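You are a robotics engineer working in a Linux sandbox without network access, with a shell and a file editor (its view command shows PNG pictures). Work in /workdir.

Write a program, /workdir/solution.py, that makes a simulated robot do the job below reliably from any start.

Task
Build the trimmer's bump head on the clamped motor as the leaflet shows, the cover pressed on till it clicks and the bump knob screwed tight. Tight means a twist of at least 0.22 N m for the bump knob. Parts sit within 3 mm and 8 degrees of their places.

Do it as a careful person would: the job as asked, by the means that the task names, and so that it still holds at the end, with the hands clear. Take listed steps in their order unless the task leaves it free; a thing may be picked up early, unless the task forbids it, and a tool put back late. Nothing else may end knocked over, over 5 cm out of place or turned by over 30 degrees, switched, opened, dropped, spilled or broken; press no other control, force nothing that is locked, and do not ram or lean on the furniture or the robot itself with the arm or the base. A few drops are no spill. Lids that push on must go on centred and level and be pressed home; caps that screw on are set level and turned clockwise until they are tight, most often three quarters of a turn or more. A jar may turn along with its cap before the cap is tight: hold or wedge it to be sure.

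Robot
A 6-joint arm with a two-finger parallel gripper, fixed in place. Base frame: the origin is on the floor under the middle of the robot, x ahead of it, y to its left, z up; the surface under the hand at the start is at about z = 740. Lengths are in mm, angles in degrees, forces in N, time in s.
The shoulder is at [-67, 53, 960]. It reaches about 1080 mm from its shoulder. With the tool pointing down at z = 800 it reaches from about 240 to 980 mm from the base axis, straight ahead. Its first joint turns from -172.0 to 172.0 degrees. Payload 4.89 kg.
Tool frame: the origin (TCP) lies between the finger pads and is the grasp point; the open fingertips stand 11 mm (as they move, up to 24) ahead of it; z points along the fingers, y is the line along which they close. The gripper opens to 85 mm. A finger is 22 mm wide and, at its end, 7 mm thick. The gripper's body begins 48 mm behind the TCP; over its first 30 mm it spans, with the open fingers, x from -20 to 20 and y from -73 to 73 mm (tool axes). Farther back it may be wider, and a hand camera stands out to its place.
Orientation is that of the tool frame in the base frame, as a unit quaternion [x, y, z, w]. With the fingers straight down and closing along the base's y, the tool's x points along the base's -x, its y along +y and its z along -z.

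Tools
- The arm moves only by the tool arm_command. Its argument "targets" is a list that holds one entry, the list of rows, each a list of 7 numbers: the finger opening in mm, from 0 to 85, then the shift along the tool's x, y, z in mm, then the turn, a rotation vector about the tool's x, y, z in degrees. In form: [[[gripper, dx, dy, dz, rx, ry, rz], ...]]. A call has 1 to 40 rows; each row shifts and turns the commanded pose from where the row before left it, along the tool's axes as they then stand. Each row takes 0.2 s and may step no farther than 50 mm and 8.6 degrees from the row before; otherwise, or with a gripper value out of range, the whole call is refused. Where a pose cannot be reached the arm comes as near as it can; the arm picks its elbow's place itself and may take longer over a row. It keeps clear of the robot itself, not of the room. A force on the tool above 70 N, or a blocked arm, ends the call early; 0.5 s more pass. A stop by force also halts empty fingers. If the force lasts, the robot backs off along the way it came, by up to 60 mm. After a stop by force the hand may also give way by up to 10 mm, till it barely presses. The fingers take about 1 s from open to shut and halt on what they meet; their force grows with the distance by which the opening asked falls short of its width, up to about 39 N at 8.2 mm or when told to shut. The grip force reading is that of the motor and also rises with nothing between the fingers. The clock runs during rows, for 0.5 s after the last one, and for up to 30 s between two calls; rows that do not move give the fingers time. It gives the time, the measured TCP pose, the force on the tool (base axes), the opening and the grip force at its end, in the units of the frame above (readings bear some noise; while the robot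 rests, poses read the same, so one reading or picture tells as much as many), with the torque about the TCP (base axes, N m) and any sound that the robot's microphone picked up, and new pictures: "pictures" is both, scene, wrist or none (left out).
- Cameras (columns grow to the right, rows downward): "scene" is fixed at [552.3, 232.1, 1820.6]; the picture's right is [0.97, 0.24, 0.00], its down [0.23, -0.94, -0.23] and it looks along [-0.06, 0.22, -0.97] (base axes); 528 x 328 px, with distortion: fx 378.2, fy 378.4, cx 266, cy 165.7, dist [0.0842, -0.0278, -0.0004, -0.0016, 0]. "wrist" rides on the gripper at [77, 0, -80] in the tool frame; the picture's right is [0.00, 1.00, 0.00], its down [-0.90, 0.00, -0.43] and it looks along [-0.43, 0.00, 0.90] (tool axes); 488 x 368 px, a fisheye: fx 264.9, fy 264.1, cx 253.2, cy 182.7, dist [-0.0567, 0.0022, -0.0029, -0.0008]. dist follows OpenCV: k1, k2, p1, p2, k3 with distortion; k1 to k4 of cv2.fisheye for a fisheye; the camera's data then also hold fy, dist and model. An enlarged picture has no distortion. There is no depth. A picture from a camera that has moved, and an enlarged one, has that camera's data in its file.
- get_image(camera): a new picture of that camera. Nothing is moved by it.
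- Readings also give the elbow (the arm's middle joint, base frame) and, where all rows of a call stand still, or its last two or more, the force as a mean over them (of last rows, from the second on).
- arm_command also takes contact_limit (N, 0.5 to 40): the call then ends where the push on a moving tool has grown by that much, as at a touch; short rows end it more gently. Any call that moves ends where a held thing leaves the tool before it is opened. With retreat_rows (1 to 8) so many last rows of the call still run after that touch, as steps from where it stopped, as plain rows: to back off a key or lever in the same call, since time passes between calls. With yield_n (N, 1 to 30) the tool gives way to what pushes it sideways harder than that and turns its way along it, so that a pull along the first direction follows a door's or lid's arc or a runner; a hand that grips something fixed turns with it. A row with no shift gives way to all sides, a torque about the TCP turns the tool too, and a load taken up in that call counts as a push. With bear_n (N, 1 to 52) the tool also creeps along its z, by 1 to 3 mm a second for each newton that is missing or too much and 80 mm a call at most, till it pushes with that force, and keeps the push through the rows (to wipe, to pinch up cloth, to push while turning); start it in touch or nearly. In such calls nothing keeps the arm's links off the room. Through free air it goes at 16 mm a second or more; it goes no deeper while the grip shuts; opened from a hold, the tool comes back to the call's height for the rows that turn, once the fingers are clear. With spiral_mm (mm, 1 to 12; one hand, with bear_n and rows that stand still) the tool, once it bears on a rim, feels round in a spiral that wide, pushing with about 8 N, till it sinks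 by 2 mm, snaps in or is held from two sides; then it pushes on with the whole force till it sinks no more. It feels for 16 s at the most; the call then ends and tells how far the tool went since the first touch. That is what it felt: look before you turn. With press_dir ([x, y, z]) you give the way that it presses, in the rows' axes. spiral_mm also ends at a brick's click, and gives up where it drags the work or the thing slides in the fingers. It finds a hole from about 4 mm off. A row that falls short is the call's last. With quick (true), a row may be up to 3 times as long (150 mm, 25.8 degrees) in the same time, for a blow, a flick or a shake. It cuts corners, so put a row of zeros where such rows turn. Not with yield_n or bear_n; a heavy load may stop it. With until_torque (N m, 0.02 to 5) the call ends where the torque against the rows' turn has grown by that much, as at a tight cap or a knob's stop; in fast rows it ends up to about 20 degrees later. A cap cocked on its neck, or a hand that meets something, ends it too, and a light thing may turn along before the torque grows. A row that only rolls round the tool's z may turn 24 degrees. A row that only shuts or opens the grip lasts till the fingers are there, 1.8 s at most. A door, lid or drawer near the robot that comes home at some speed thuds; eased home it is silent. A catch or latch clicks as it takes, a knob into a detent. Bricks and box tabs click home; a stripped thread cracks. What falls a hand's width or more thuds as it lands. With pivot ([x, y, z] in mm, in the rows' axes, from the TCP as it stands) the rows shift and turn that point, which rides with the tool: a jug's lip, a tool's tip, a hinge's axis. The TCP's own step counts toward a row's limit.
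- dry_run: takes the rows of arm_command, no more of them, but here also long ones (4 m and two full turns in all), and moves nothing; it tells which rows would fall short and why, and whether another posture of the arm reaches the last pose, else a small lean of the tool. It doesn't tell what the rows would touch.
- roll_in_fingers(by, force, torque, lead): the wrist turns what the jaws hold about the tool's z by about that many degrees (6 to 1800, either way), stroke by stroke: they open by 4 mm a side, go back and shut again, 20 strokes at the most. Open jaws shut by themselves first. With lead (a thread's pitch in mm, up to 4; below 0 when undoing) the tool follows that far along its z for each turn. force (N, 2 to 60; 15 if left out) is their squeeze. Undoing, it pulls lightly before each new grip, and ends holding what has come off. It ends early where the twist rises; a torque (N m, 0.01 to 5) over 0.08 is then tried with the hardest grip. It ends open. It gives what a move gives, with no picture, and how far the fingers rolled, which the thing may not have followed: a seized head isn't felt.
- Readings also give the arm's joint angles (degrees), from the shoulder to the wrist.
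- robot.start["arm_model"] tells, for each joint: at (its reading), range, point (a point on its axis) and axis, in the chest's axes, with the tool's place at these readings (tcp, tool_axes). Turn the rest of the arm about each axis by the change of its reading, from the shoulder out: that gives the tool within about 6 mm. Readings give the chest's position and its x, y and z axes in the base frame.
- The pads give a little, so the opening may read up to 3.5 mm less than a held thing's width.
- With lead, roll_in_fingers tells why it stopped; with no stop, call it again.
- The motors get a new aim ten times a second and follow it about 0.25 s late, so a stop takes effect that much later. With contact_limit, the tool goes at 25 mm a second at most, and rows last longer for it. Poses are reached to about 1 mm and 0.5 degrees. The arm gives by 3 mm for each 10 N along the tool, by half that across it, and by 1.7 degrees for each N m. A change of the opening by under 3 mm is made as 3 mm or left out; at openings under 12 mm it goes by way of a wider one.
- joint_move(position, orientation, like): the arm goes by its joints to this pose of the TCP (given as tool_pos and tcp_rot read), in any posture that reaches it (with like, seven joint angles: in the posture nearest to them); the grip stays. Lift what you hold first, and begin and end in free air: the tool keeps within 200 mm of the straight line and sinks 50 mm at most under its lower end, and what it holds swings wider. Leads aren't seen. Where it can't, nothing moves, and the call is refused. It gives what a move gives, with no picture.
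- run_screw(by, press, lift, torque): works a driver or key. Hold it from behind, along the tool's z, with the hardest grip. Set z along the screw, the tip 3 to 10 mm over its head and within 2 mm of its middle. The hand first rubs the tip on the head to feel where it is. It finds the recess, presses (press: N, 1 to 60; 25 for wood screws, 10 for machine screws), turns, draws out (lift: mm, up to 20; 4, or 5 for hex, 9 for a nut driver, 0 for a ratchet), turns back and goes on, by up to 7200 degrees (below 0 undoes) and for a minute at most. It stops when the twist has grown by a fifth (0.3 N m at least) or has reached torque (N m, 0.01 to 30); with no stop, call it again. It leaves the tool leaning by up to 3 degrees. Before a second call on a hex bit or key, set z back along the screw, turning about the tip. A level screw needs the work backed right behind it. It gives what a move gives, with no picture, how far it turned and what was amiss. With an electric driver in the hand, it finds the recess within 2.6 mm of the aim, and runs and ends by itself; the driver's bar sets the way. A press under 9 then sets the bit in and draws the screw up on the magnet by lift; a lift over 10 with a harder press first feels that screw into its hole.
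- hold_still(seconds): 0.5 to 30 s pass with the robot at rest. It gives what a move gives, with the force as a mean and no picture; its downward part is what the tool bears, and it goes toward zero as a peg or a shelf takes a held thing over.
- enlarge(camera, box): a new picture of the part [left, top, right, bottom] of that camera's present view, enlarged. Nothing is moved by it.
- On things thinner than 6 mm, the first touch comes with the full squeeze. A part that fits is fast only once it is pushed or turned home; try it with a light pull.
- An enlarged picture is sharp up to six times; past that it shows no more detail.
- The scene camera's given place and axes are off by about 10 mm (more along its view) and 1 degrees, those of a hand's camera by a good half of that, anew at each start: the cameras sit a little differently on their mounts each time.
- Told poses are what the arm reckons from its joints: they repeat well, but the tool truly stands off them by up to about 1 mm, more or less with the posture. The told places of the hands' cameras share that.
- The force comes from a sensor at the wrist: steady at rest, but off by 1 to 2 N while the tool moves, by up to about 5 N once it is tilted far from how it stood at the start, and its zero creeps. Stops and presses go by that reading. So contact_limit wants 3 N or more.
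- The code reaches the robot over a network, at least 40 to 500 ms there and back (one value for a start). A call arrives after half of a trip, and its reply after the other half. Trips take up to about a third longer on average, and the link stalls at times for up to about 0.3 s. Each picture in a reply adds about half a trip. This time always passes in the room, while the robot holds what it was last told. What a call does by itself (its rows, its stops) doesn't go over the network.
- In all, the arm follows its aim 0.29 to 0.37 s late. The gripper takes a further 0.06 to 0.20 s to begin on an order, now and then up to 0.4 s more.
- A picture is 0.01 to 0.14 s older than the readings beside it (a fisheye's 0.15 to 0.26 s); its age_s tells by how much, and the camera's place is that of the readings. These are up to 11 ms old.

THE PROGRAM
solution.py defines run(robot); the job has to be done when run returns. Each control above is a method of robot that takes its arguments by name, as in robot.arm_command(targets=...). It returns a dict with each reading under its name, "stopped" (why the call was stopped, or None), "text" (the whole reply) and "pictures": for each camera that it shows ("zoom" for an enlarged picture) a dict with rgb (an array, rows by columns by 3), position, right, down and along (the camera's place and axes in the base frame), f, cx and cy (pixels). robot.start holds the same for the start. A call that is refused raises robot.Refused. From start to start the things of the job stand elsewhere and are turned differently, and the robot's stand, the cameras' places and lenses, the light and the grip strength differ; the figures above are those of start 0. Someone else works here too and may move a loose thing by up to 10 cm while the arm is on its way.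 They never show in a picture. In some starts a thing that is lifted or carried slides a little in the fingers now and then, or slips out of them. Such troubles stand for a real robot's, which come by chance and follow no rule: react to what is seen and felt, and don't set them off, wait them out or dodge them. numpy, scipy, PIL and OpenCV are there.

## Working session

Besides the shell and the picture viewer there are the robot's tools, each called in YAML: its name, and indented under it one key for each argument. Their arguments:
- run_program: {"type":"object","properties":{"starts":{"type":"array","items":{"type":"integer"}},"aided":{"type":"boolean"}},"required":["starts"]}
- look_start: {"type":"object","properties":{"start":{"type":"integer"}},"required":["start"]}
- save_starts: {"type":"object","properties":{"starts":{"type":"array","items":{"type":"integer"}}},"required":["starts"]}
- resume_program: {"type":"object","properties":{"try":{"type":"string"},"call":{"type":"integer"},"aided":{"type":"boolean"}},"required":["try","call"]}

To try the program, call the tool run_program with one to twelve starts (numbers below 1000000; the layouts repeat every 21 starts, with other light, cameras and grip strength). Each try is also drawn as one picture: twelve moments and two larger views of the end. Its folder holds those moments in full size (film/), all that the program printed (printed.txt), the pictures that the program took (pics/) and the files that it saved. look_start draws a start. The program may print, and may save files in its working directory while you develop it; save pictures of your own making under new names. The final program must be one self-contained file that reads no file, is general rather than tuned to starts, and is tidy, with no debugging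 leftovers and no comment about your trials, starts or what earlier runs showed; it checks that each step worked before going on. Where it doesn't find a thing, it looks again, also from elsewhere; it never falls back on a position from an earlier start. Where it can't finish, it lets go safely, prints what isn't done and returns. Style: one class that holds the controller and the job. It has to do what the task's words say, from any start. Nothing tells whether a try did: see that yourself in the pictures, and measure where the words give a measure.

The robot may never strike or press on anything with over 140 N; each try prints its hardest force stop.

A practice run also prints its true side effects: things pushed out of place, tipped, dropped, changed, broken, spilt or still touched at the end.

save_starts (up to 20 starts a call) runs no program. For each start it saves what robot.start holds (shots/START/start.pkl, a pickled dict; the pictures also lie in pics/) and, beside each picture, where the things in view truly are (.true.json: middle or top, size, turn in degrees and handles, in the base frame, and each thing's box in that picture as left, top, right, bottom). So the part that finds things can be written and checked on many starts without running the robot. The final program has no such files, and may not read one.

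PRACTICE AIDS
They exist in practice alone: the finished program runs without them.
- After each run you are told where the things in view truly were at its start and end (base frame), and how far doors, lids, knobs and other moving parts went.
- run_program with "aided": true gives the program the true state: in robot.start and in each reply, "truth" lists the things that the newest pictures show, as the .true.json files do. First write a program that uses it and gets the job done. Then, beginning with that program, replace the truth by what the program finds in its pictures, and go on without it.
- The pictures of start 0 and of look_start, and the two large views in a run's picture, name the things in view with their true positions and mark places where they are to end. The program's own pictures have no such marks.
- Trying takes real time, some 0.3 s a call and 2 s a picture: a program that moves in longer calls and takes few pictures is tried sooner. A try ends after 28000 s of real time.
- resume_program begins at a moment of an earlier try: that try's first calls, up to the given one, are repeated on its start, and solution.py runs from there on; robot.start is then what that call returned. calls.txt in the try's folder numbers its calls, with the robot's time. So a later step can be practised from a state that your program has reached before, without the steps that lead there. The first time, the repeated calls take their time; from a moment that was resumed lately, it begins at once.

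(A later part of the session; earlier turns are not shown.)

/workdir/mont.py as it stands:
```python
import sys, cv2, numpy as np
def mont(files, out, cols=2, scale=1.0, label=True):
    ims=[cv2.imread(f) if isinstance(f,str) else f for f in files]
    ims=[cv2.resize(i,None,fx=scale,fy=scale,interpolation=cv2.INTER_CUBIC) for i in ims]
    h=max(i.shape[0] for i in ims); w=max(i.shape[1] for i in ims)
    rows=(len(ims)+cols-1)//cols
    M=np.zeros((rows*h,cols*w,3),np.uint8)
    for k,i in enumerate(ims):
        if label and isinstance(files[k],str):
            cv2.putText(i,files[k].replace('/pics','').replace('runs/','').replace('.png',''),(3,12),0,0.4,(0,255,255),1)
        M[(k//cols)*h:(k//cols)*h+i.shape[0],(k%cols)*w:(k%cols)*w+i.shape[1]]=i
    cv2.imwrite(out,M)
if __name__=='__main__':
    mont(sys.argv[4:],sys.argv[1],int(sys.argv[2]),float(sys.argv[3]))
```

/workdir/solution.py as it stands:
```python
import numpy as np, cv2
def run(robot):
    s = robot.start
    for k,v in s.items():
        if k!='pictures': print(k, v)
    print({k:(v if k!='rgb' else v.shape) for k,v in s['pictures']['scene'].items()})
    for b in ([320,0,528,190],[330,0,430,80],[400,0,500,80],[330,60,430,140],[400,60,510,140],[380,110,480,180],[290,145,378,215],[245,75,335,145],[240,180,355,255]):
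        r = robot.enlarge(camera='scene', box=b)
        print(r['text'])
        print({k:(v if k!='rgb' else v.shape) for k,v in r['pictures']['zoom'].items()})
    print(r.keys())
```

View /workdir/v/a.png

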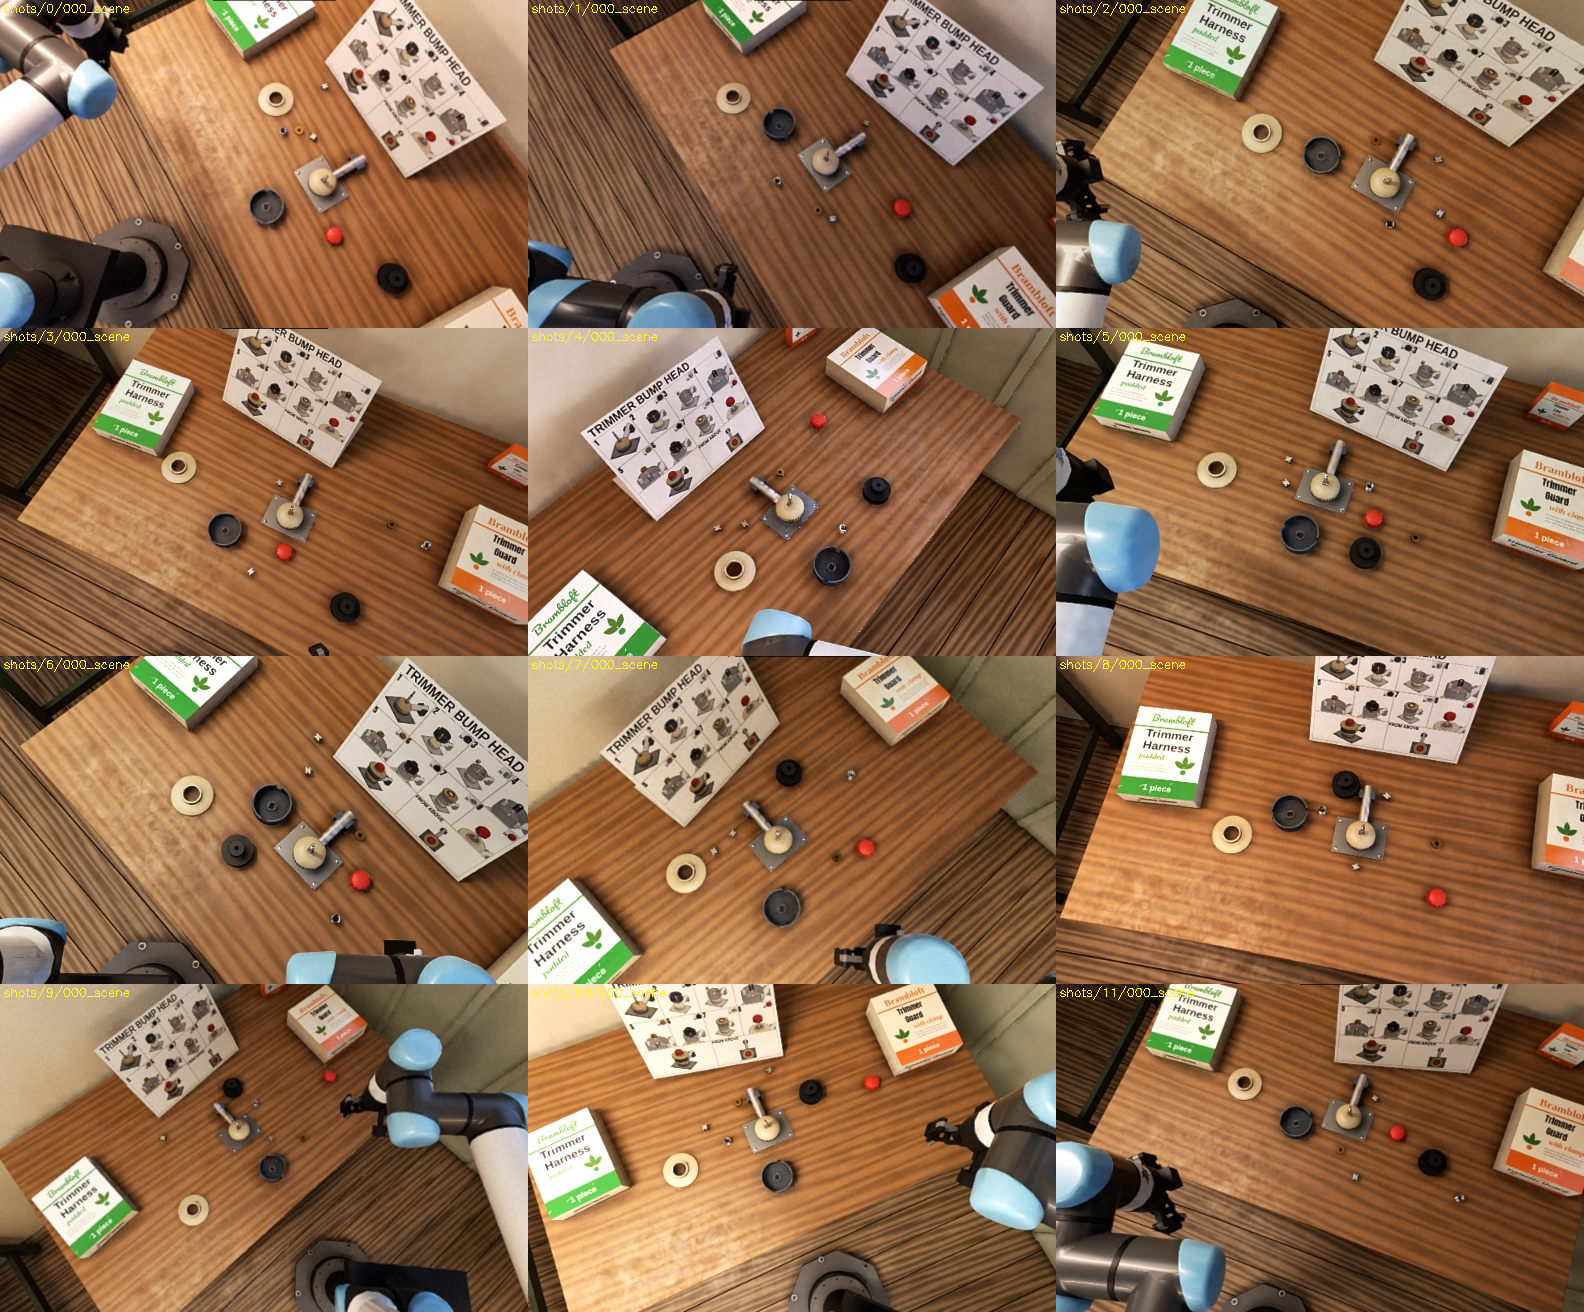

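View /workdir/v/b.png

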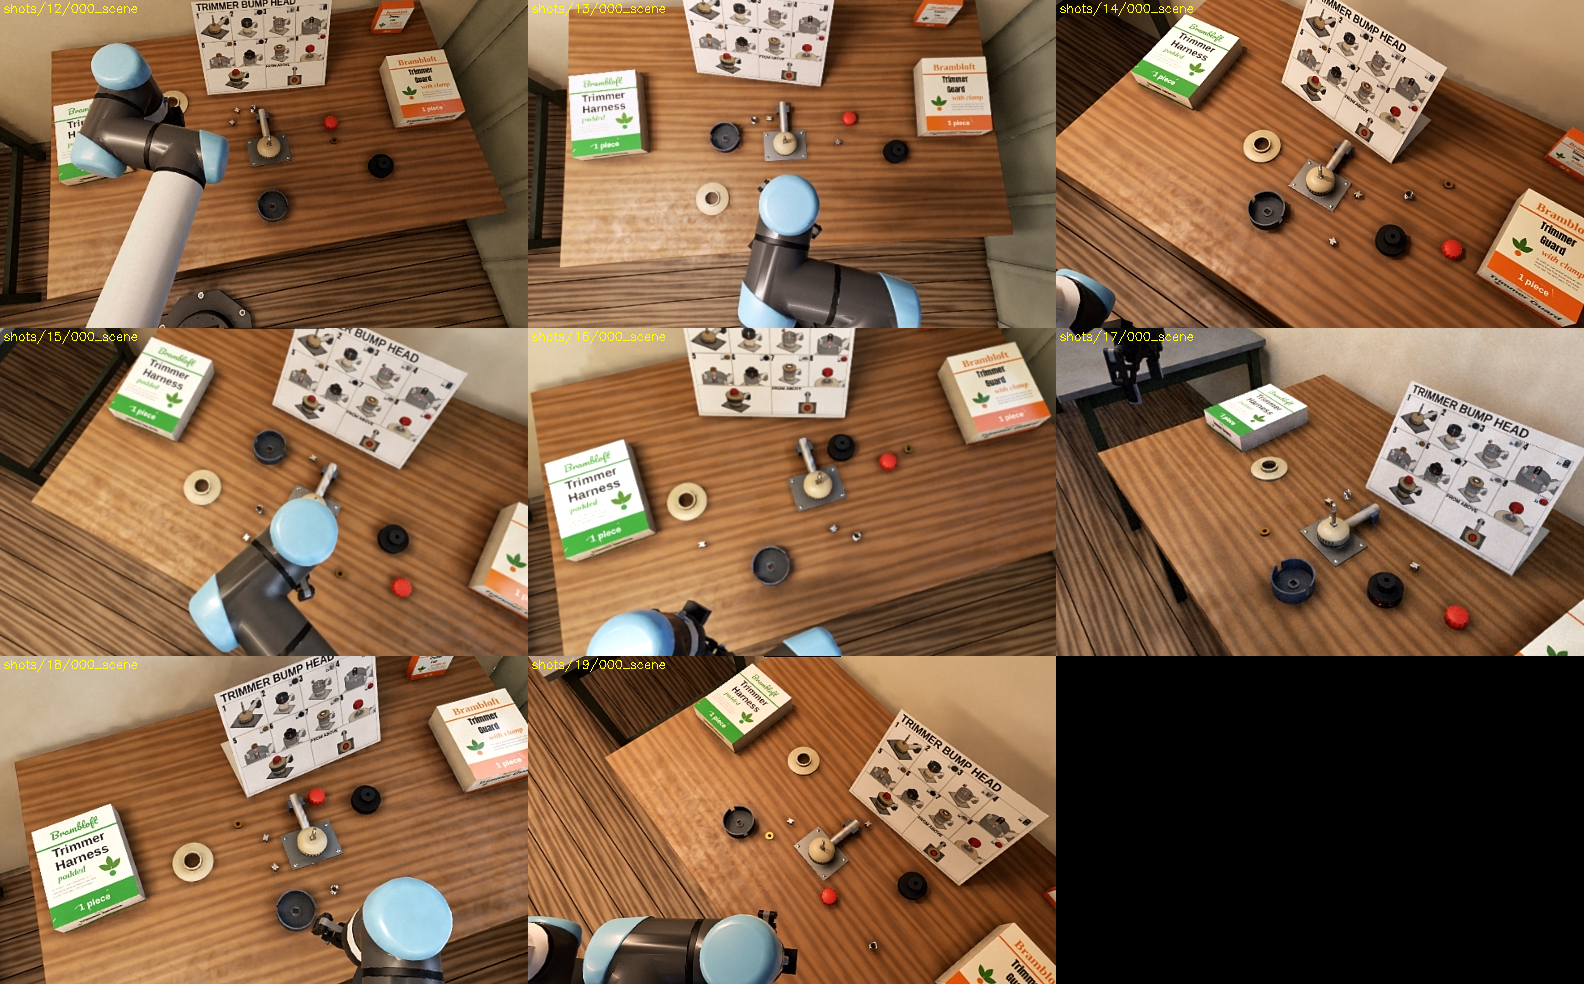

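```bash
cd /workdir; mkdir -p dev; cat > dev/base.py <<'EOF'
import numpy as np, cv2, pickle, os, time
from scipy.spatial.transform import Rotation as Rot

class Base:
    def __init__(self, robot):
        self.robot = robot
        self.last = robot.start
        self.grip = 85.0 if robot.start['finger_gap'] > 84 else 0.0
        self.shots = []
    @property
    def pos(self): return np.array(self.last['tool_pos'], float)
    @property
    def rot(self): return Rot.from_quat(self.last['tcp_rot']).as_matrix()
    @staticmethod
    def down(yaw, tilt=0.0):
        return (Rot.from_euler('z', yaw, degrees=True) * Rot.from_quat([0, 1, 0, 0]) * Rot.from_euler('y', tilt, degrees=True)).as_matrix()
    def rows(self, pos, rot, step=40.0, turn=8.0):
        p0, R0 = self.pos, self.rot
        rv = Rot.from_matrix(R0.T @ rot).as_rotvec()
        d = np.asarray(pos, float) - p0
        n = int(max(1, np.ceil(np.linalg.norm(d) / step), np.ceil(np.degrees(np.linalg.norm(rv)) / turn)))
        out = []
        for k in range(n):
            Rk = R0 @ Rot.from_rotvec(rv * k / n).as_matrix()
            out.append([self.grip, *(Rk.T @ d / n), *np.degrees(rv / n)])
        return out
    def send(self, rows, **kw):
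        rows = [[float(v) for v in r] for r in rows]
        for i in range(0, len(rows), 40):
            self.last = self.robot.arm_command(targets=[rows[i:i + 40]], **kw)
            if self.last['stopped']: break
        return self.last
    def move(self, pos, rot=None, step=40.0, turn=8.0, rest=1, **kw):
        rot = self.rot if rot is None else rot
        r = self.send(self.rows(pos, rot, step, turn) + [[self.grip, 0, 0, 0, 0, 0, 0]] * rest, **kw)
        print('move', np.round(pos, 1), '->', r['tool_pos'], 'rot err', np.round(np.degrees(Rot.from_matrix(rot.T @ self.rot).as_rotvec()), 2), 'F', r['contact_force'], 'T', r['torque'], 'gap', r['finger_gap'], r['finger_force'], 't', r['time_s'], r['stopped'])
        return r
    def jaws(self, g):
        self.grip = float(g)
        r = self.send([[g, 0, 0, 0, 0, 0, 0]])
        print('jaws', g, r['finger_gap'], r['finger_force'], r['tool_pos'], r['contact_force'], r['torque'], r['stopped'])
        return r
    def full(self):
        r = self.robot.get_image(camera='wrist')
        self.wcam = r['pictures']['wrist']
        self.shots.append(dict(pos=self.pos, rot=self.rot, pic=self.wcam, tag='full'))
        return self.wcam
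    def fish(self, P):
        c = self.robot.start['pictures']['wrist'] if 'wrist' in self.robot.start.get('pictures', {}) else self.wcam
        q = (np.asarray(P, float) - self.pos) @ self.rot - [77, 0, -80]
        a = np.array([-0.43, 0, 0.903]); r = np.array([0, 1., 0]); d = np.cross(a, r)
        x, y, z = q @ r, q @ d, q @ a
        rho = np.hypot(x, y); th = np.arctan2(rho, z)
        td = th * (1 - 0.0567 * th**2 + 0.0022 * th**4 - 0.0029 * th**6 - 0.0008 * th**8)
        return np.array([253.2 + 264.9 * td * x / rho, 182.7 + 264.1 * td * y / rho]), np.linalg.norm(q)
    def zoom(self, P, radius, tag=''):
        uv, dist = self.fish(P)
        h = max(265 * radius / dist, 30.7); w = h * 488 / 368
        box = [int(round(v)) for v in (max(uv[0] - w, 0), max(uv[1] - h, 0), min(uv[0] + w, 488), min(uv[1] + h, 368))]
        r = self.robot.enlarge(camera='wrist', box=box)
        pic = r['pictures']['zoom']
        self.shots.append(dict(pos=self.pos, rot=self.rot, pic=pic, tag=tag, box=box, P=np.array(P)))
        print('zoom', tag, box, r['text'][:60], pic['f'], pic['cx'], pic['cy'], pic['position'], pic['along'], pic['rgb'].shape)
        return pic
    def dump(self):
        pickle.dump(self.shots, open('shots.pkl', 'wb'))
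    def viewpose(self, P, yaw, dist, elev=64.5):
        """tool pose whose camera looks at P from dist, elev degrees above the horizon"""
        R = self.down(yaw, -(64.5 - elev))
        a = R @ np.array([-0.43, 0, 0.903])
        cam = np.asarray(P, float) - a * dist
        return cam - R @ np.array([77, 0, -80.]), R
EOF
cat > dev/e1.py <<'EOF'
def run(robot):
    b = Base(robot)
    print(os.getcwd(), os.path.exists('/workdir/dev/base.py'))
    T = {}
    for t in robot.start['truth']: T.setdefault(t['name'], []).append(np.array(t['centre']))
    M = np.array([650, 460, 820.])
    b.move([500, 400, 1000], b.down(40))
    b.move([640, 450, 960], b.down(40), pictures='both'); print(b.last['text'])
    b.full()
    b.zoom(M, 60, 'motor')
    for name, rad in (('spool housing', 55), ('bump knob', 32), ('wound spool', 50)):
        P = T[name][0]
        yaw = np.degrees(np.arctan2(P[1], P[0]))
        p, R = b.viewpose(P, yaw, 170)
        b.move([p[0], p[1], 930], R); b.move(p, R); b.full(); b.zoom(P, rad, name)
        b.move([p[0], p[1], 930], R)
    for name, rad in (('housing cover', 60), ('coil spring', 15), ('thrust collar', 15), ('line eyelet', 15)):
        P = T[name][0]
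        yaw = np.degrees(np.arctan2(P[1], P[0]))
        p, R = b.viewpose(P, yaw, 170)
        b.move([p[0], p[1], 930], R); b.move(p, R); b.zoom(P, rad, name)
        b.move([p[0], p[1], 930], R)
    b.dump()
EOF
cat dev/base.py dev/e1.py > solution.py
python3 - <<'EOF'
import numpy as np, json
c=json.load(open('runs/002_start0/pics/007_zoom.json'))
def bp(u,v,z):
    d=np.array(c['along'])+np.array(c['right'])*(u-c['cx'])/c['f']+np.array(c['down'])*(v-c['cy'])/c['f']
    p=np.array(c['position']); return p+d*(z-p[2])/d[2]
pts=[bp(u/1.5,v/1.5,745) for u,v in ((111,189),(316,69),(503,357),(296,483))]
print(pts,np.mean(pts,0),[np.linalg.norm(pts[i]-pts[i-1]) for i in range(4)])
for z in (780,800,820,840,860,880): print(bp(348/1.5,218/1.5,z), bp(324/1.5,250/1.5,z))
EOF
```

```text
[array([572.43960269, 481.30002501, 745.        ]), array([643.99835437, 551.83844822, 745.        ]), array([742.93886792, 451.41536031, 745.        ]), array([671.85664547, 381.12334187, 745.        ])] [657.80836761 466.41929386 745.        ] [np.float64(141.1350992450218), np.float64(100.48046620860676), np.float64(140.97525245908898), np.float64(99.96824598450938)]
[666.10296012 484.35237968 780.        ] [659.49788445 469.34125467 780.        ]
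[663.91570353 479.50416942 800.        ] [657.43757532 464.78155345 800.        ]
[661.72844695 474.65595916 820.        ] [655.37726618 460.22185222 820.        ]
[659.54119036 469.80774891 840.        ] [653.31695704 455.662151   840.        ]
[657.35393378 464.95953865 860.        ] [651.2566479  451.10244978 860.        ]
[655.16667719 460.11132839 880.        ] [649.19633876 446.54274855 880.        ]
```

```bash
cd /workdir; sed -i 's/M = np.array(\[650, 460, 820.\])/M = np.array([657, 466, 820.])/; s/b.move(\[640, 450, 960\]/b.move([650, 460, 960]/' dev/e1.py; cat dev/base.py dev/e1.py > solution.py
```

```text
(no output)
```

run_program:
  starts: [0]
  aided: true

```text
start 0: the program ran to its end; ended at 53 s after 35 calls; force stops 0; side effects: none; picture: runs/003_start0/film.png
truly, at the start (base frame, mm): spool housing middle [518.0, 340.0, 758.0], turned 101.0 degrees; line eyelet middle [601.0, 570.0, 748.0], turned -22.0 degrees; line eyelet middle [600.0, 731.0, 748.0], turned -60.0 degrees; coil spring middle [512.0, 564.0, 751.0], turned -55.0 degrees; thrust collar middle [557.0, 581.0, 744.0], turned 113.0 degrees; wound spool middle [889.0, 241.0, 763.0], turned 128.0 degrees; housing cover middle [468.0, 658.0, 749.0], turned -74.0 degrees; bump knob middle [718.0, 309.0, 753.0], turned 120.0 degrees
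truly, at the end (base frame, mm): spool housing middle [518.0, 340.0, 758.0], turned 101.0 degrees; line eyelet middle [601.0, 570.0, 748.0], turned -22.0 degrees; line eyelet middle [600.0, 731.0, 748.0], turned -60.0 degrees; coil spring middle [512.0, 564.0, 751.0], turned -55.0 degrees; thrust collar middle [557.0, 581.0, 744.0], turned 113.0 degrees; wound spool middle [874.0, 186.0, 763.0], turned 128.0 degrees; housing cover middle [468.0, 658.0, 749.0], turned -74.0 degrees; bump knob middle [718.0, 309.0, 753.0], turned 120.0 degrees; leaflet middle [800.0, 733.0, 873.0], turned -45.0 degrees
30. ] -> [892.9, 242.9, 930.6] rot err [ 0.48 -0.17  0.35] F [0.0, 0.0, -0.4] T [0.0, 0.02, -0.01] gap 85.3 0.1 t 26.9 None
move [470.3 661.2 930. ] -> [469.2, 660.6, 931.2] rot err [0.1  0.05 0.17] F [0.2, 0.5, -0.2] T [-0.08, 0.03, 0.0] gap 85.3 0.0 t 31.1 None
move [470.3 661.2 822.5] -> [470.4, 661.9, 822.5] rot err [-0.31 -0.16 -0.35] F [0.0, 0.5, 0.3] T [-0.08, 0.0, 0.02] gap 85.3 0.1 t 32.9 None
zoom housing cover [128, 88, 376, 275] 1.69 times; it has an f, cx and cy of its own 447.5 246.7 246.5 [427.1 598.8 901.8] [ 0.2451  0.3573 -0.9012] (488, 488, 3)
move [470.3 661.2 930. ] -> [469.8, 661.1, 930.5] rot err [0.1  0.05 0.17] F [0.0, 0.2, -0.4] T [-0.02, 0.0, -0.01] gap 85.3 0.0 t 35.2 None
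move [514.6 566.9 930. ] -> [515.3, 566.6, 929.8] rot err [ 0.    0.   -0.03] F [0.0, 0.5, 0.2] T [-0.09, 0.02, -0.01] gap 85.3 0.0 t 36.9 None
move [514.6 566.9 824.5] -> [514.3, 566.9, 824.0] rot err [ 0.06  0.15 -0.03] F [0.1, 0.6, 1.1] T [-0.1, 0.02, 0.01] gap 85.3 0.1 t 38.7 None
zoom coil spring [212, 153, 294, 214] 5.87 times; it has an f, cx and cy of its own 1554.8 245.0 238.9 [463.6 510.5 903.5] [ 0.288   0.3176 -0.9034] (488, 488, 3)
move [514.6 566.9 930. ] -> [514.7, 566.9, 930.2] rot err [ 0.09 -0.21 -0.03] F [-0.3, 0.5, -0.1] T [-0.08, -0.03, -0.02] gap 85.3 0.1 t 41.1 None
move [559.7 583.8 930. ] -> [559.4, 583.5, 930.1] rot err [-0.2   0.17 -0.2 ] F [-0.1, -0.2, 0.7] T [0.01, -0.01, 0.0] gap 85.3 0.0 t 42.7 None
move [559.7 583.8 817.5] -> [560.4, 583.9, 817.6] rot err [ 0.13 -0.32  0.31] F [0.6, -0.1, 0.7] T [0.0, 0.09, 0.01] gap 85.3 0.1 t 44.5 None
zoom thrust collar [213, 151, 295, 212] 5.86 times; it has an f, cx and cy of its own 1552.2 238.9 251.1 [507.1 528.9 896.5] [ 0.3028  0.3105 -0.9011] (488, 488, 3)
move [559.7 583.8 930. ] -> [560.1, 584.0, 930.5] rot err [-0.21 -0.09 -0.2 ] F [-0.5, 0.6, 0.7] T [-0.08, -0.06, -0.01] gap 85.3 0.0 t 46.8 None
move [603.8 572.7 930. ] -> [603.6, 573.0, 929.2] rot err [ 0.21  0.08 -0.06] F [0.0, -0.2, 0.2] T [0.01, 0.01, -0.01] gap 85.3 0.0 t 48.4 None
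move [603.8 572.7 821.5] -> [603.7, 572.3, 821.4] rot err [ 0.21  0.08 -0.06] F [-0.1, 0.4, -0.3] T [-0.06, -0.01, 0.01] gap 85.3 0.0 t 50.2 None
zoom line eyelet [213, 153, 295, 214] 5.86 times; it has an f, cx and cy of its own 1552.2 238.9 238.9 [548.4 520.2 901.1] [ 0.3126  0.2927 -0.9037] (488, 488, 3)
move [603.8 572.7 930. ] -> [603.8, 572.8, 930.7] rot err [-0.21 -0.08  0.52] F [0.0, -0.1, -0.4] T [0.0, 0.02, -0.01] gap 85.3 0.0 t 52.5 None
```

```bash
cd /workdir; ls runs/ runs/003*/ runs/003*/pics; cat runs/003*/printed.txt; cat runs/003*/calls.txt | cut -c1-200 | head
```

```text
runs/:
002_start0
003_start0

runs/003_start0/:
calls.txt
film
film.png
pics
printed.txt
shots.pkl
solution.py

runs/003_start0/pics:
000_scene.json
000_scene.png
000_wrist.json
000_wrist.png
002_scene.json
002_scene.png
002_wrist.json
002_wrist.png
003_wrist.json
003_wrist.png
004_zoom.json
004_zoom.png
008_wrist.json
008_wrist.png
009_zoom.json
009_zoom.png
014_wrist.json
014_wrist.png
015_zoom.json
015_zoom.png
020_wrist.json
020_wrist.png
021_zoom.json
021_zoom.png
026_zoom.json
026_zoom.png
031_zoom.json
031_zoom.png
036_zoom.json
036_zoom.png
041_zoom.json
041_zoom.png
/workdir/runs/003_start0 True
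move [ 500  400 1000] -> [500.0, 399.5, 999.6] rot err [-0.11 -0.04  0.12] F [-0.2, -0.1, 0.9] T [0.0, -0.03, 0.01] gap 85.3 0.0 t 3.0 None
move [650 460 960] -> [649.7, 461.0, 960.5] rot err [-0.11 -0.04  0.12] F [-0.1, 0.8, 0.9] T [-0.12, -0.02, 0.0] gap 85.3 0.1 t 5.3 None
time_s: 5.3
tool_pos: [649.7, 461.0, 960.5]
tcp_rot: [-0.341, 0.94, 0.001, 0.0]
contact_force: [-0.1, 0.8, 0.9]
torque: [-0.12, -0.02, 0.0]
finger_gap: 85.3
finger_force: 0.1
joint angles: [27.7, 37.1, 0.0, 67.1, 104.3, 89.9, -12.2]
elbow: [284.2, 125.2, 1299.1]
joints allow a turn about the tool's z of: [180.0, -160.0]
chest position: [0.1, -0.1, 960.0]
chest axes: [[1.0, 0.0, 0.0], [0.0, 1.0, 0.0], [0.0, 0.0, 1.0]]
zoom motor [163, 96, 341, 230] 2.50 times; it has an f, cx and cy of its own 661.6 247.4 300.1 [ 591.4  412.1 1039.7] [ 0.33    0.2777 -0.9021] (488, 488, 3)
move [521.3 342.1 930. ] -> [522.4, 341.3, 929.8] rot err [ 0.19  0.18 -0.18] F [0.4, 0.5, 0.5] T [-0.08, 0.05, 0.01] gap 85.3 0.1 t 8.7 None
move [521.3 342.1 831.5] -> [521.2, 341.8, 831.6] rot err [-0.08 -0.14 -0.07] F [0.1, 0.4, 0.1] T [-0.07, 0.02, 0.02] gap 85.3 0.0 t 10.5 None
zoom spool housing [140, 97, 367, 268] 1.90 times; it has an f, cx and cy of its own 503.0 243.0 244.3 [457.4 300.  910.9] [ 0.3603  0.2396 -0.9015] (488, 488, 3)
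move [521.3 342.1 930. ] -> [521.2, 342.1, 930.3] rot err [ 0.19  0.18 -0.07] F [0.4, 0.5, -0.8] T [-0.08, 0.06, -0.01] gap 85.3 0.0 t 13.2 None
move [721.6 310.5 930. ] -> [721.4, 310.3, 929.9] rot err [ 0.02 -0.11  0.1 ] F [0.1, 0.0, 0.3] T [-0.04, 0.01, 0.0] gap 85.3 0.1 t 15.7 None
move [721.6 310.5 826.5] -> [721.8, 311.5, 826.7] rot err [ 0.02 -0.11  0.1 ] F [0.2, 0.5, 0.7] T [-0.09, 0.02, 0.0] gap 85.3 0.1 t 17.4 None
zoom bump knob [186, 132, 318, 231] 3.55 times; it has an f, cx and cy of its own 940.3 248.5 248.5 [651.4 281.4 905.9] [ 0.3971  0.1704 -0.9018] (488, 488, 3)
move [721.6 310.5 930. ] -> [721.6, 310.3, 930.2] rot err [-0.14  0.09  0.1 ] F [-0.1, 0.3, 0.3] T [-0.05, -0.01, -0.02] gap 85.3 0.1 t 20.1 None
move [892.8 242.  930. ] -> [893.5, 241.9, 929.8] rot err [-0.13  0.1  -0.23] F [-0.7, 0.0, 0.2] T [-0.02, -0.09, 0.0] gap 85.3 0.0 t 22.3 None
move [892.8 242.  836.5] -> [892.4, 241.9, 836.2] rot err [-0.13  0.1  -0.23] F [0.5, 0.3, 0.8] T [-0.05, 0.05, 0.01] gap 85.3 0.1 t 24.1 None
zoom wound spool [150, 106, 356, 262] 2.14 times; it has an f, cx and cy of its own 566.8 244.4 240.4 [818.9 221.9 915.7] [ 0.4137  0.1146 -0.9031] (488, 488, 3)
move [892.8 242.  930. ] -> [892.9, 242.9, 930.6] rot err [ 0.48 -0.17  0.35] F [0.0, 0.0, -0.4] T [0.0, 0.02, -0.01] gap 85.3 0.1 t 26.9 None
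move [470.3 661.2 930. ] -> [469.2, 660.6, 931.2] rot err [0.1  0.05 0.17] F [0.2, 0.5, -0.2] T [-0.08, 0.03, 0.0] gap 85.3 0.0 t 31.1 None
move [470.3 661.2 822.5] -> [470.4, 661.9, 822.5] rot err [-0.31 -0.16 -0.35] F [0.0, 0.5, 0.3] T [-0.08, 0.0, 0.02] gap 85.3 0.1 t 32.9 None
zoom housing cover [128, 88, 376, 275] 1.69 times; it has an f, cx and cy of its own 447.5 246.7 246.5 [427.1 598.8 901.8] [ 0.2451  0.3573 -0.9012] (488, 488, 3)
move [470.3 661.2 930. ] -> [469.8, 661.1, 930.5] rot err [0.1  0.05 0.17] F [0.0, 0.2, -0.4] T [-0.02, 0.0, -0.01] gap 85.3 0.0 t 35.2 None
move [514.6 566.9 930. ] -> [515.3, 566.6, 929.8] rot err [ 0.    0.   -0.03] F [0.0, 0.5, 0.2] T [-0.09, 0.02, -0.01] gap 85.3 0.0 t 36.9 None
move [514.6 566.9 824.5] -> [514.3, 566.9, 824.0] rot err [ 0.06  0.15 -0.03] F [0.1, 0.6, 1.1] T [-0.1, 0.02, 0.01] gap 85.3 0.1 t 38.7 None
zoom coil spring [212, 153, 294, 214] 5.87 times; it has an f, cx and cy of its own 1554.8 245.0 238.9 [463.6 510.5 903.5] [ 0.288   0.3176 -0.9034] (488, 488, 3)
move [514.6 566.9 930. ] -> [514.7, 566.9, 930.2] rot err [ 0.09 -0.21 -0.03] F [-0.3, 0.5, -0.1] T [-0.08, -0.03, -0.02] gap 85.3 0.1 t 41.1 None
move [559.7 583.8 930. ] -> [559.4, 583.5, 930.1] rot err [-0.2   0.17 -0.2 ] F [-0.1, -0.2, 0.7] T [0.01, -0.01, 0.0] gap 85.3 0.0 t 42.7 None
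move [559.7 583.8 817.5] -> [560.4, 583.9, 817.6] rot err [ 0.13 -0.32  0.31] F [0.6, -0.1, 0.7] T [0.0, 0.09, 0.01] gap 85.3 0.1 t 44.5 None
zoom thrust collar [213, 151, 295, 212] 5.86 times; it has an f, cx and cy of its own 1552.2 238.9 251.1 [507.1 528.9 896.5] [ 0.3028  0.3105 -0.9011] (488, 488, 3)
move [559.7 583.8 930. ] -> [560.1, 584.0, 930.5] rot err [-0.21 -0.09 -0.2 ] F [-0.5, 0.6, 0.7] T [-0.08, -0.06, -0.01] gap 85.3 0.0 t 46.8 None
move [603.8 572.7 930. ] -> [603.6, 573.0, 929.2] rot err [ 0.21  0.08 -0.06] F [0.0, -0.2, 0.2] T [0.01, 0.01, -0.01] gap 85.3 0.0 t 48.4 None
move [603.8 572.7 821.5] -> [603.7, 572.3, 821.4] rot err [ 0.21  0.08 -0.06] F [-0.1, 0.4, -0.3] T [-0.06, -0.01, 0.01] gap 85.3 0.0 t 50.2 None
zoom line eyelet [213, 153, 295, 214] 5.86 times; it has an f, cx and cy of its own 1552.2 238.9 238.9 [548.4 520.2 901.1] [ 0.3126  0.2927 -0.9037] (488, 488, 3)
move [603.8 572.7 930. ] -> [603.8, 572.8, 930.7] rot err [-0.21 -0.08  0.52] F [0.0, -0.1, -0.4] T [0.0, 0.02, -0.01] gap 85.3 0.0 t 52.5 None
1 3.0 s arm_command
2 5.3 s arm_command
3 5.9 s get_image
4 6.3 s enlarge
5 8.7 s arm_command
6 10.5 s arm_command
7 10.8 s get_image
8 11.3 s enlarge
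9 13.2 s arm_command
10 15.7 s arm_command
```

```bash
cd /workdir; python3 mont.py v/a.png 3 1.0 runs/003_start0/pics/*_zoom.png runs/003_start0/pics/020_wrist.png;  python3 mont.py v/b.png 2 1.5 runs/003_start0/pics/00[38]_wrist.png runs/003_start0/pics/002_scene.png runs/003_start0/pics/014_wrist.png
```

```text
(no output)
```

View /workdir/v/a.png

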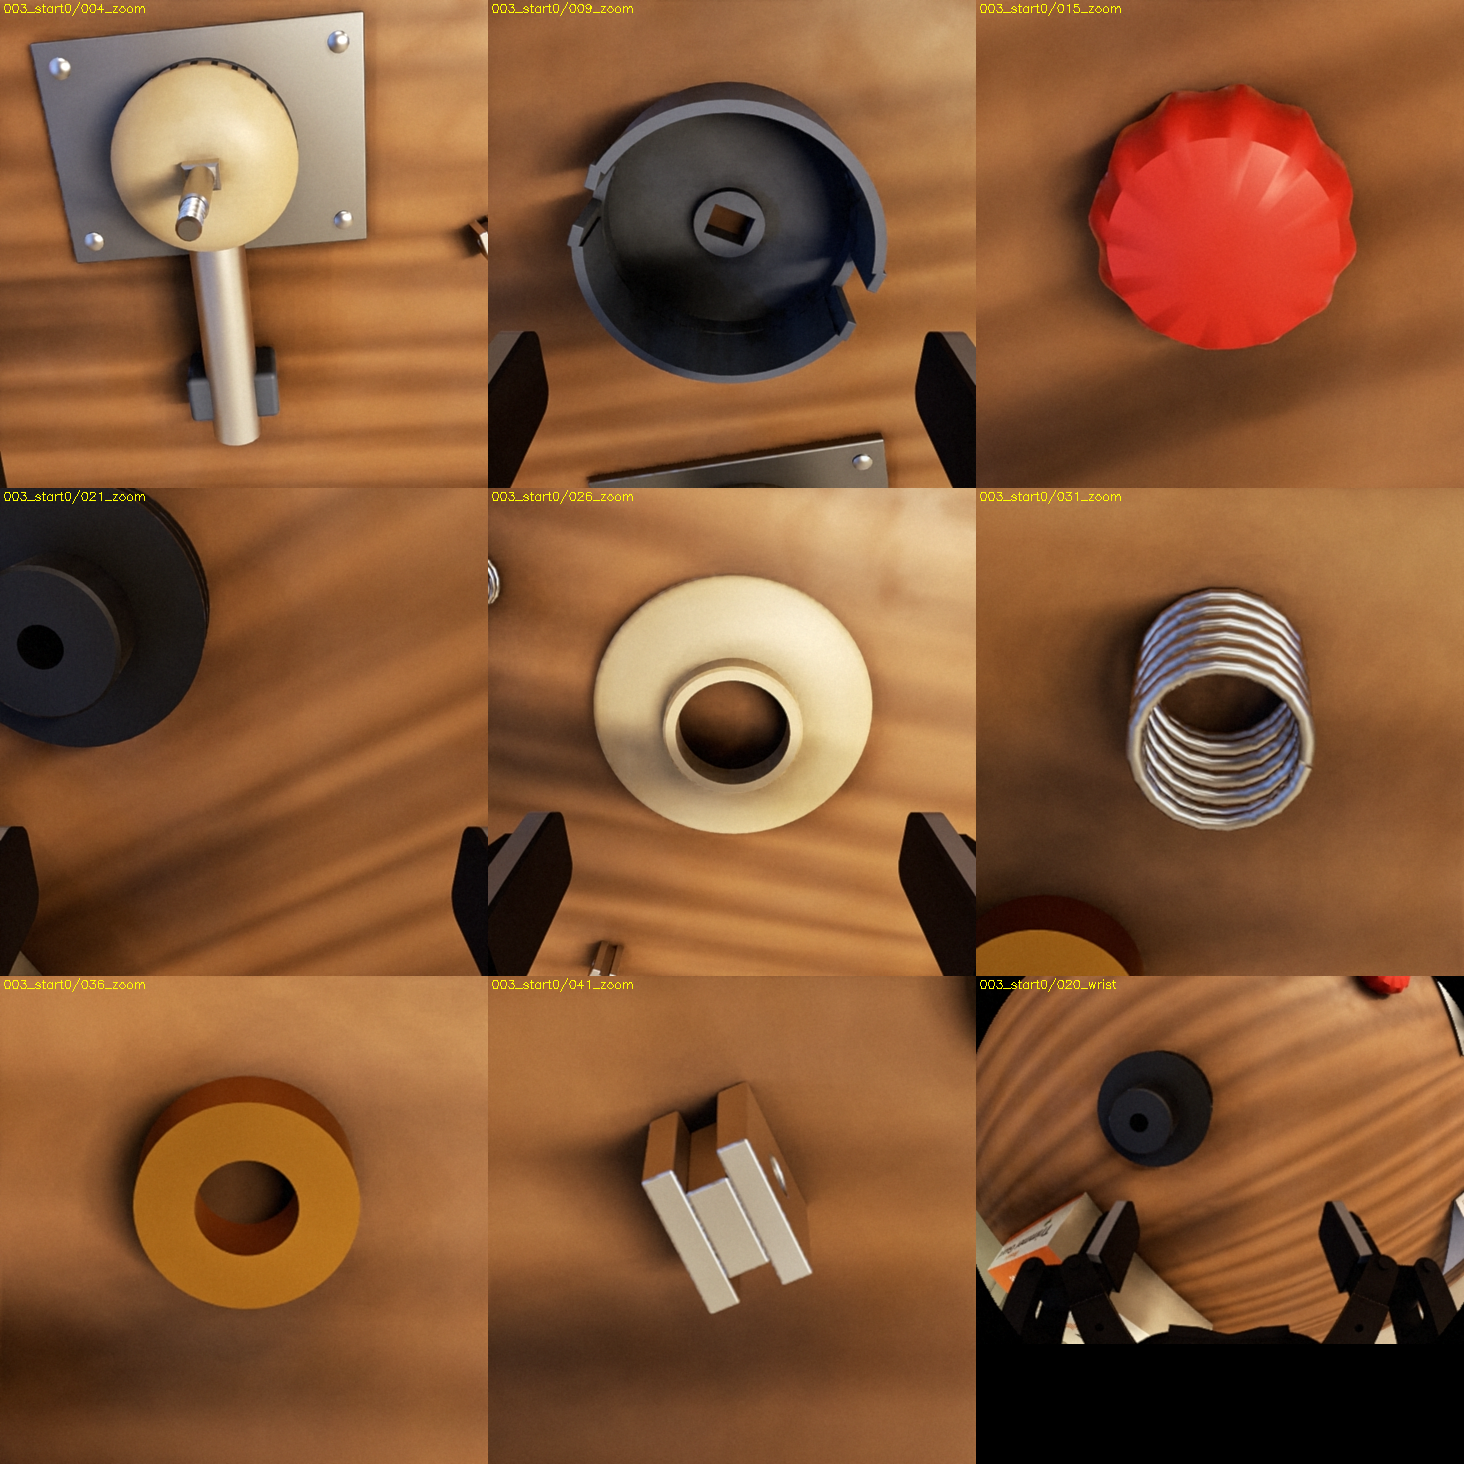

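View /workdir/v/b.png

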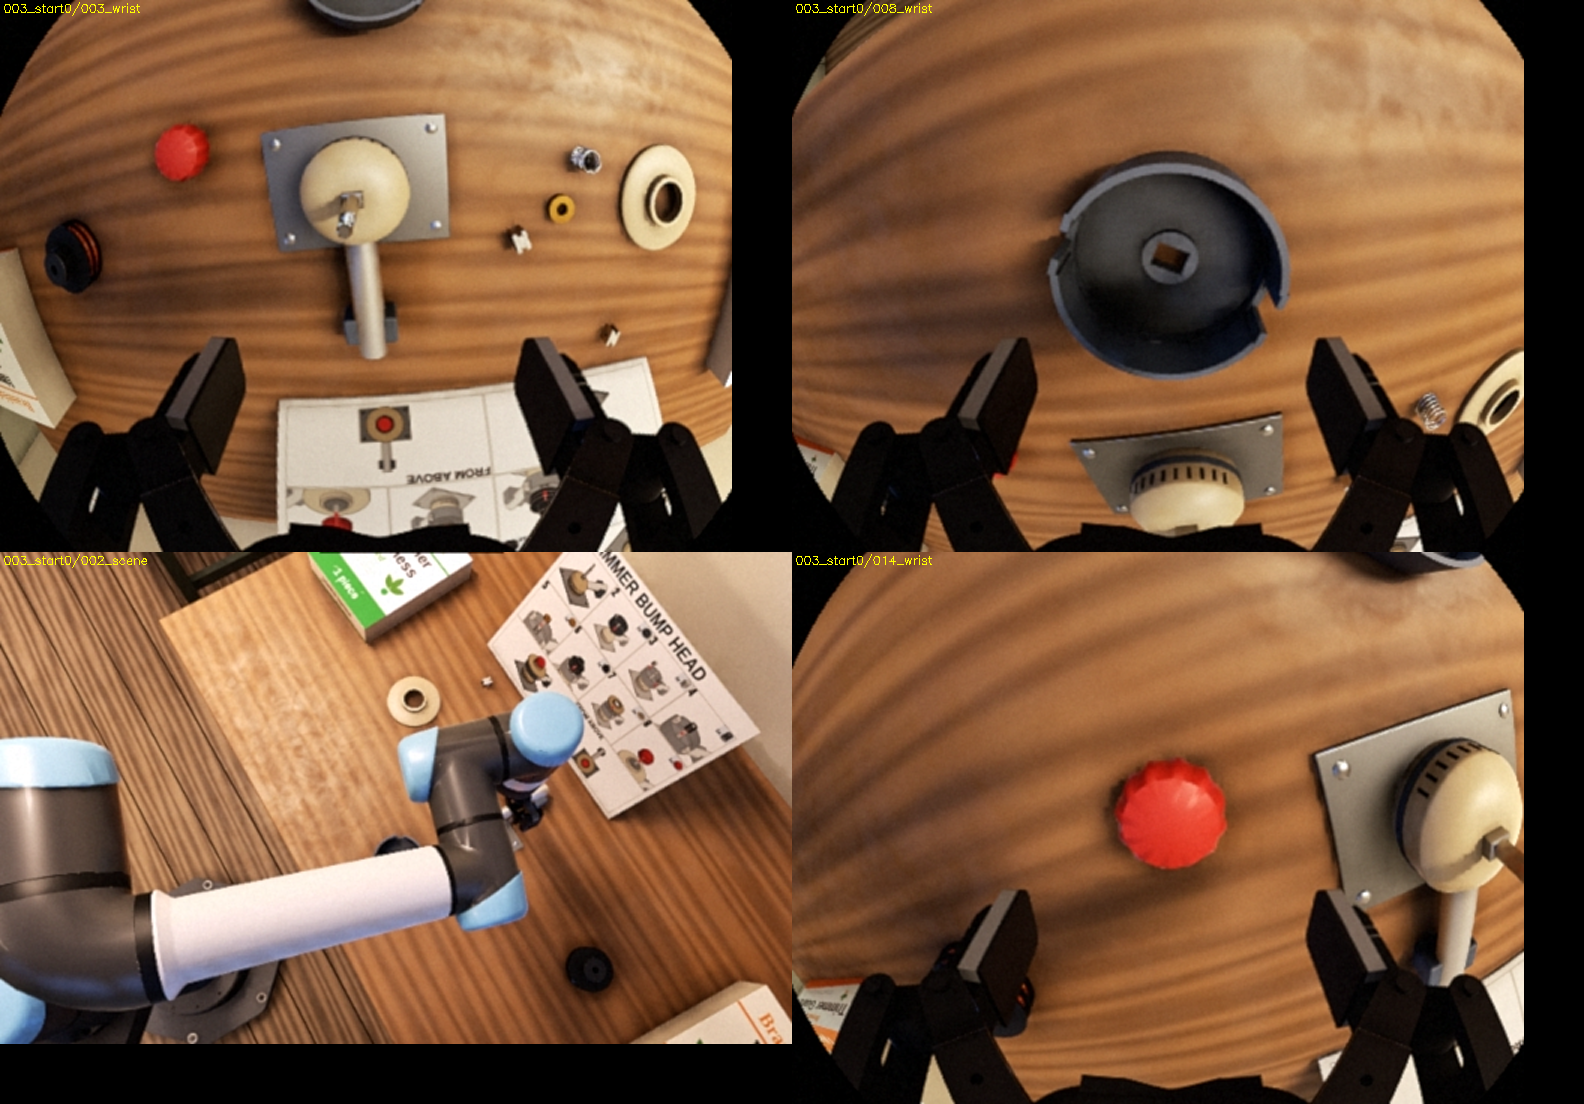

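```bash
cd /workdir; python3 - <<'EOF'
import re
s=open('dev/base.py').read()
s=s.replace("h = max(265 * radius / dist, 30.7); w = h * 488 / 368","h = max(265 * radius / dist, 40.0); w = h")
open('dev/base.py','w').write(s)
EOF
cat > dev/e2.py <<'EOF'
def run(robot):
    b = Base(robot)
    T = {}
    for t in robot.start['truth']: T.setdefault(t['name'], []).append(np.array(t['centre']))
    M = np.array([657, 466, 820.])
    b.move([500, 400, 1000], b.down(45))
    # leaflet
    L = np.array([800, 733, 873.])
    p, R = b.viewpose(L, 45, 330, elev=35)
    print(p)
    b.move(p, R); b.full()
    for box in ([130,80,215,165],[190,80,275,165],[250,80,335,165],[300,80,385,165],[130,140,215,225],[190,140,275,225],[250,140,335,225],[300,140,385,225],[130,200,215,285],[190,200,275,285],[250,200,335,285],[300,200,385,285]):
        robot.enlarge(camera='wrist', box=box)
    b.move([600, 420, 1000], b.down(45))
    for yaw, elev, dist in ((45, 64.5, 190), (45, 90, 200), (-30, 64.5, 190), (120, 64.5, 190)):
        p, R = b.viewpose(M + [0, 0, 10], yaw, dist, elev)
        print(p)
        b.move([p[0], p[1], 960], R); b.move(p, R); b.zoom(M + [0, 0, 10], 40, 'motor')
        b.move([p[0], p[1], 960], R)
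    # low side view of the shaft, tool upright
    for yaw in (225-90, ):
        R = b.down(yaw - 180 + 0)
    p, R = b.viewpose(M + [0, 0, 10], 45, 200, 90)
    b.dump()
EOF
cat dev/base.py dev/e2.py > solution.py
python3 - <<'EOF'
exec(open('dev/base.py').read())
class Rb: start={'finger_gap':85}
b=Base(Rb)
for e in (35,64.5,90):
    p,R=b.viewpose([800,733,873.],45,330,e); print(p, R@np.array([-0.43,0,0.903]), R[:,2])
EOF
```

```text
[ 684.15505204  617.15505204 1030.77054911] [ 0.57905782  0.57905782 -0.57418906] [ 0.34819604  0.34819604 -0.8703557 ]
[ 754.1087699  687.1087699 1090.99     ] [ 0.30405592  0.30405592 -0.903     ] [ 0.  0. -1.]
[ 824.93918173  757.93918173 1097.69473632] [-4.52440964e-04 -4.52440964e-04 -1.00015428e+00] [-0.30441732 -0.30441732 -0.90258528]
```

```bash
cd /workdir; python3 - <<'EOF'
s=open('dev/e2.py').read()
s=s.replace("((45, 64.5, 190), (45, 90, 200),","((45, 64.5, 190), (45, 90, 200), (45, 22, 200), (0, 22, 200),")
i=s.index("    # low side view")
s=s[:i]+'''    for name, rad, yaw, views in (('spool housing', 55, 11, ((25, 190), (90, 190))), ('spool housing', 55, 101, ((25, 190),)), ('bump knob', 32, 20, ((22, 190), (90, 170))), ('housing cover', 60, 55, ((22, 200), (90, 190))), ('line eyelet', 15, 68, ((25, 170), (90, 160))), ('line eyelet', 15, -22, ((35, 170),)), ('coil spring', 15, 50, ((22, 180),))):
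        P = T[name][0]
        for elev, dist in views:
            p, R = b.viewpose(P, yaw, dist, elev)
            b.move([p[0], p[1], 940], R); b.move(p, R); b.zoom(P, rad, name)
            b.move([p[0], p[1], 940], R)
    b.move([700, 200, 1000], b.down(20))
    r = robot.get_image(camera='scene')
    P = np.array([t['centre'] for t in r['truth'] if t['name'] == 'wound spool'][0])
    for elev, dist in ((22, 190), (90, 190)):
        p, R = b.viewpose(P, 15, dist, elev)
        b.move([p[0], p[1], 940], R); b.move(p, R); b.zoom(P, 45, 'spool')
        b.move([p[0], p[1], 940], R)
    b.dump()
'''
open('dev/e2.py','w').write(s)
EOF
cat dev/base.py dev/e2.py > solution.py
```

```text
(no output)
```

run_program:
  starts: [0]
  aided: true

```text
start 0: the program ran to its end; ended at 149 s after 94 calls; force stops 0; side effects: none; picture: runs/004_start0/film.png
truly, at the start (base frame, mm): spool housing middle [518.0, 340.0, 758.0], turned 101.0 degrees; line eyelet middle [601.0, 570.0, 748.0], turned -22.0 degrees; line eyelet middle [600.0, 731.0, 748.0], turned -60.0 degrees; coil spring middle [512.0, 564.0, 751.0], turned -55.0 degrees; thrust collar middle [557.0, 581.0, 744.0], turned 113.0 degrees; wound spool middle [889.0, 241.0, 763.0], turned 128.0 degrees; housing cover middle [468.0, 658.0, 749.0], turned -74.0 degrees; bump knob middle [718.0, 309.0, 753.0], turned 120.0 degrees
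truly, at the end (base frame, mm): spool housing middle [518.0, 340.0, 758.0], turned 101.0 degrees; line eyelet middle [601.0, 570.0, 748.0], turned -22.0 degrees; line eyelet middle [600.0, 731.0, 748.0], turned -60.0 degrees; coil spring middle [512.0, 564.0, 751.0], turned -55.0 degrees; thrust collar middle [557.0, 581.0, 744.0], turned 113.0 degrees; wound spool middle [889.0, 241.0, 763.0], turned 128.0 degrees; housing cover middle [468.0, 658.0, 749.0], turned -74.0 degrees; bump knob middle [718.0, 309.0, 753.0], turned 120.0 degrees; trimmer guard box middle [1124.0, 134.0, 777.0], turned -48.0 degrees
.8, 581.8, 940.2] rot err [-0.11  0.13  0.21] F [0.1, 0.1, -0.5] T [-0.06, -0.01, -0.04] gap 85.3 0.0 t 121.4 None
move [570.6 582.3 813.9] -> [570.5, 582.1, 814.3] rot err [ 0.23 -0.18 -0.11] F [0.9, -0.1, -0.3] T [-0.02, 0.08, -0.04] gap 85.3 0.1 t 123.4 None
zoom line eyelet [214, 142, 294, 222] 5.97 times; it has an f, cx and cy of its own 1581.0 238.9 248.3 [472.7 622.8 845. ] [ 0.7598 -0.3101 -0.5714] (488, 488, 3)
move [570.6 582.3 940. ] -> [571.0, 582.1, 940.0] rot err [0.08 0.09 0.04] F [0.8, -0.7, -0.8] T [0.06, 0.05, 0.0] gap 85.3 0.0 t 125.9 None
move [476.  521.1 940. ] -> [475.3, 521.8, 939.9] rot err [-0.11 -0.09 -0.12] F [-0.6, 0.4, 1.0] T [-0.12, 0.03, -0.06] gap 85.3 0.0 t 129.1 None
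move [476.  521.1 811.6] -> [476.7, 520.9, 811.1] rot err [-0.11 -0.09 -0.12] F [-0.2, 0.4, 0.6] T [-0.12, 0.05, -0.02] gap 85.3 0.0 t 131.1 None
zoom coil spring [214, 143, 294, 223] 5.97 times; it has an f, cx and cy of its own 1581.0 238.9 241.7 [405.8 436.5 817. ] [ 0.5942  0.7121 -0.374 ] (488, 488, 3)
move [476.  521.1 940. ] -> [475.1, 520.9, 940.3] rot err [0.27 0.   0.29] F [-0.3, 0.8, 0.5] T [-0.14, 0.02, -0.07] gap 85.3 0.0 t 133.5 None
move [ 700  200 1000] -> [700.9, 199.8, 1000.9] rot err [-0.02  0.11 -0.28] F [0.3, -0.1, 0.6] T [0.0, 0.06, 0.0] gap 85.3 0.1 t 136.6 None
move [825.9 224.1 940. ] -> [826.4, 224.0, 939.6] rot err [ 0.28 -0.04 -0.03] F [0.0, 0.2, 0.9] T [-0.07, 0.1, -0.03] gap 85.3 0.1 t 139.6 None
move [825.9 224.1 827.3] -> [825.1, 224.4, 827.3] rot err [ 0.22 -0.06  0.12] F [0.5, 0.8, 0.6] T [-0.14, 0.12, -0.08] gap 85.3 0.0 t 141.3 None
zoom spool [190, 120, 316, 246] 3.69 times; it has an f, cx and cy of its own 977.6 244.6 242.6 [718.6 196.7 833.9] [ 0.8967  0.2365 -0.3741] (488, 488, 3)
move [825.9 224.1 940. ] -> [826.8, 223.8, 940.3] rot err [-0.33 -0.1  -0.04] F [0.6, -0.2, -0.4] T [0.0, 0.04, 0.02] gap 85.3 0.0 t 143.6 None
move [923.  250.1 940. ] -> [894.3, 242.4, 940.1] rot err [  0.12 -20.17  -0.05] F [0.1, -0.6, 0.5] T [0.09, 0.01, -0.01] gap 85.3 0.1 t 146.1 None
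move [923.  250.1 847.7] -> [894.2, 242.2, 933.9] rot err [  0.   -19.26  -0.08] F [-0.5, -0.3, 0.8] T [0.04, -0.08, -0.01] gap 85.3 0.0 t 147.3 None
zoom spool [209, 112, 298, 201] 5.27 times; it has an f, cx and cy of its own 1395.1 242.3 389.0 [ 829.1  225.2 1021.6] [ 0.3181  0.0847 -0.9442] (488, 488, 3)
move [923.  250.1 940. ] -> [893.2, 241.9, 934.2] rot err [ -0.04 -19.14   0.03] F [-0.4, 0.4, 0.3] T [-0.06, -0.06, 0.01] gap 85.3 0.0 t 149.0 None
```

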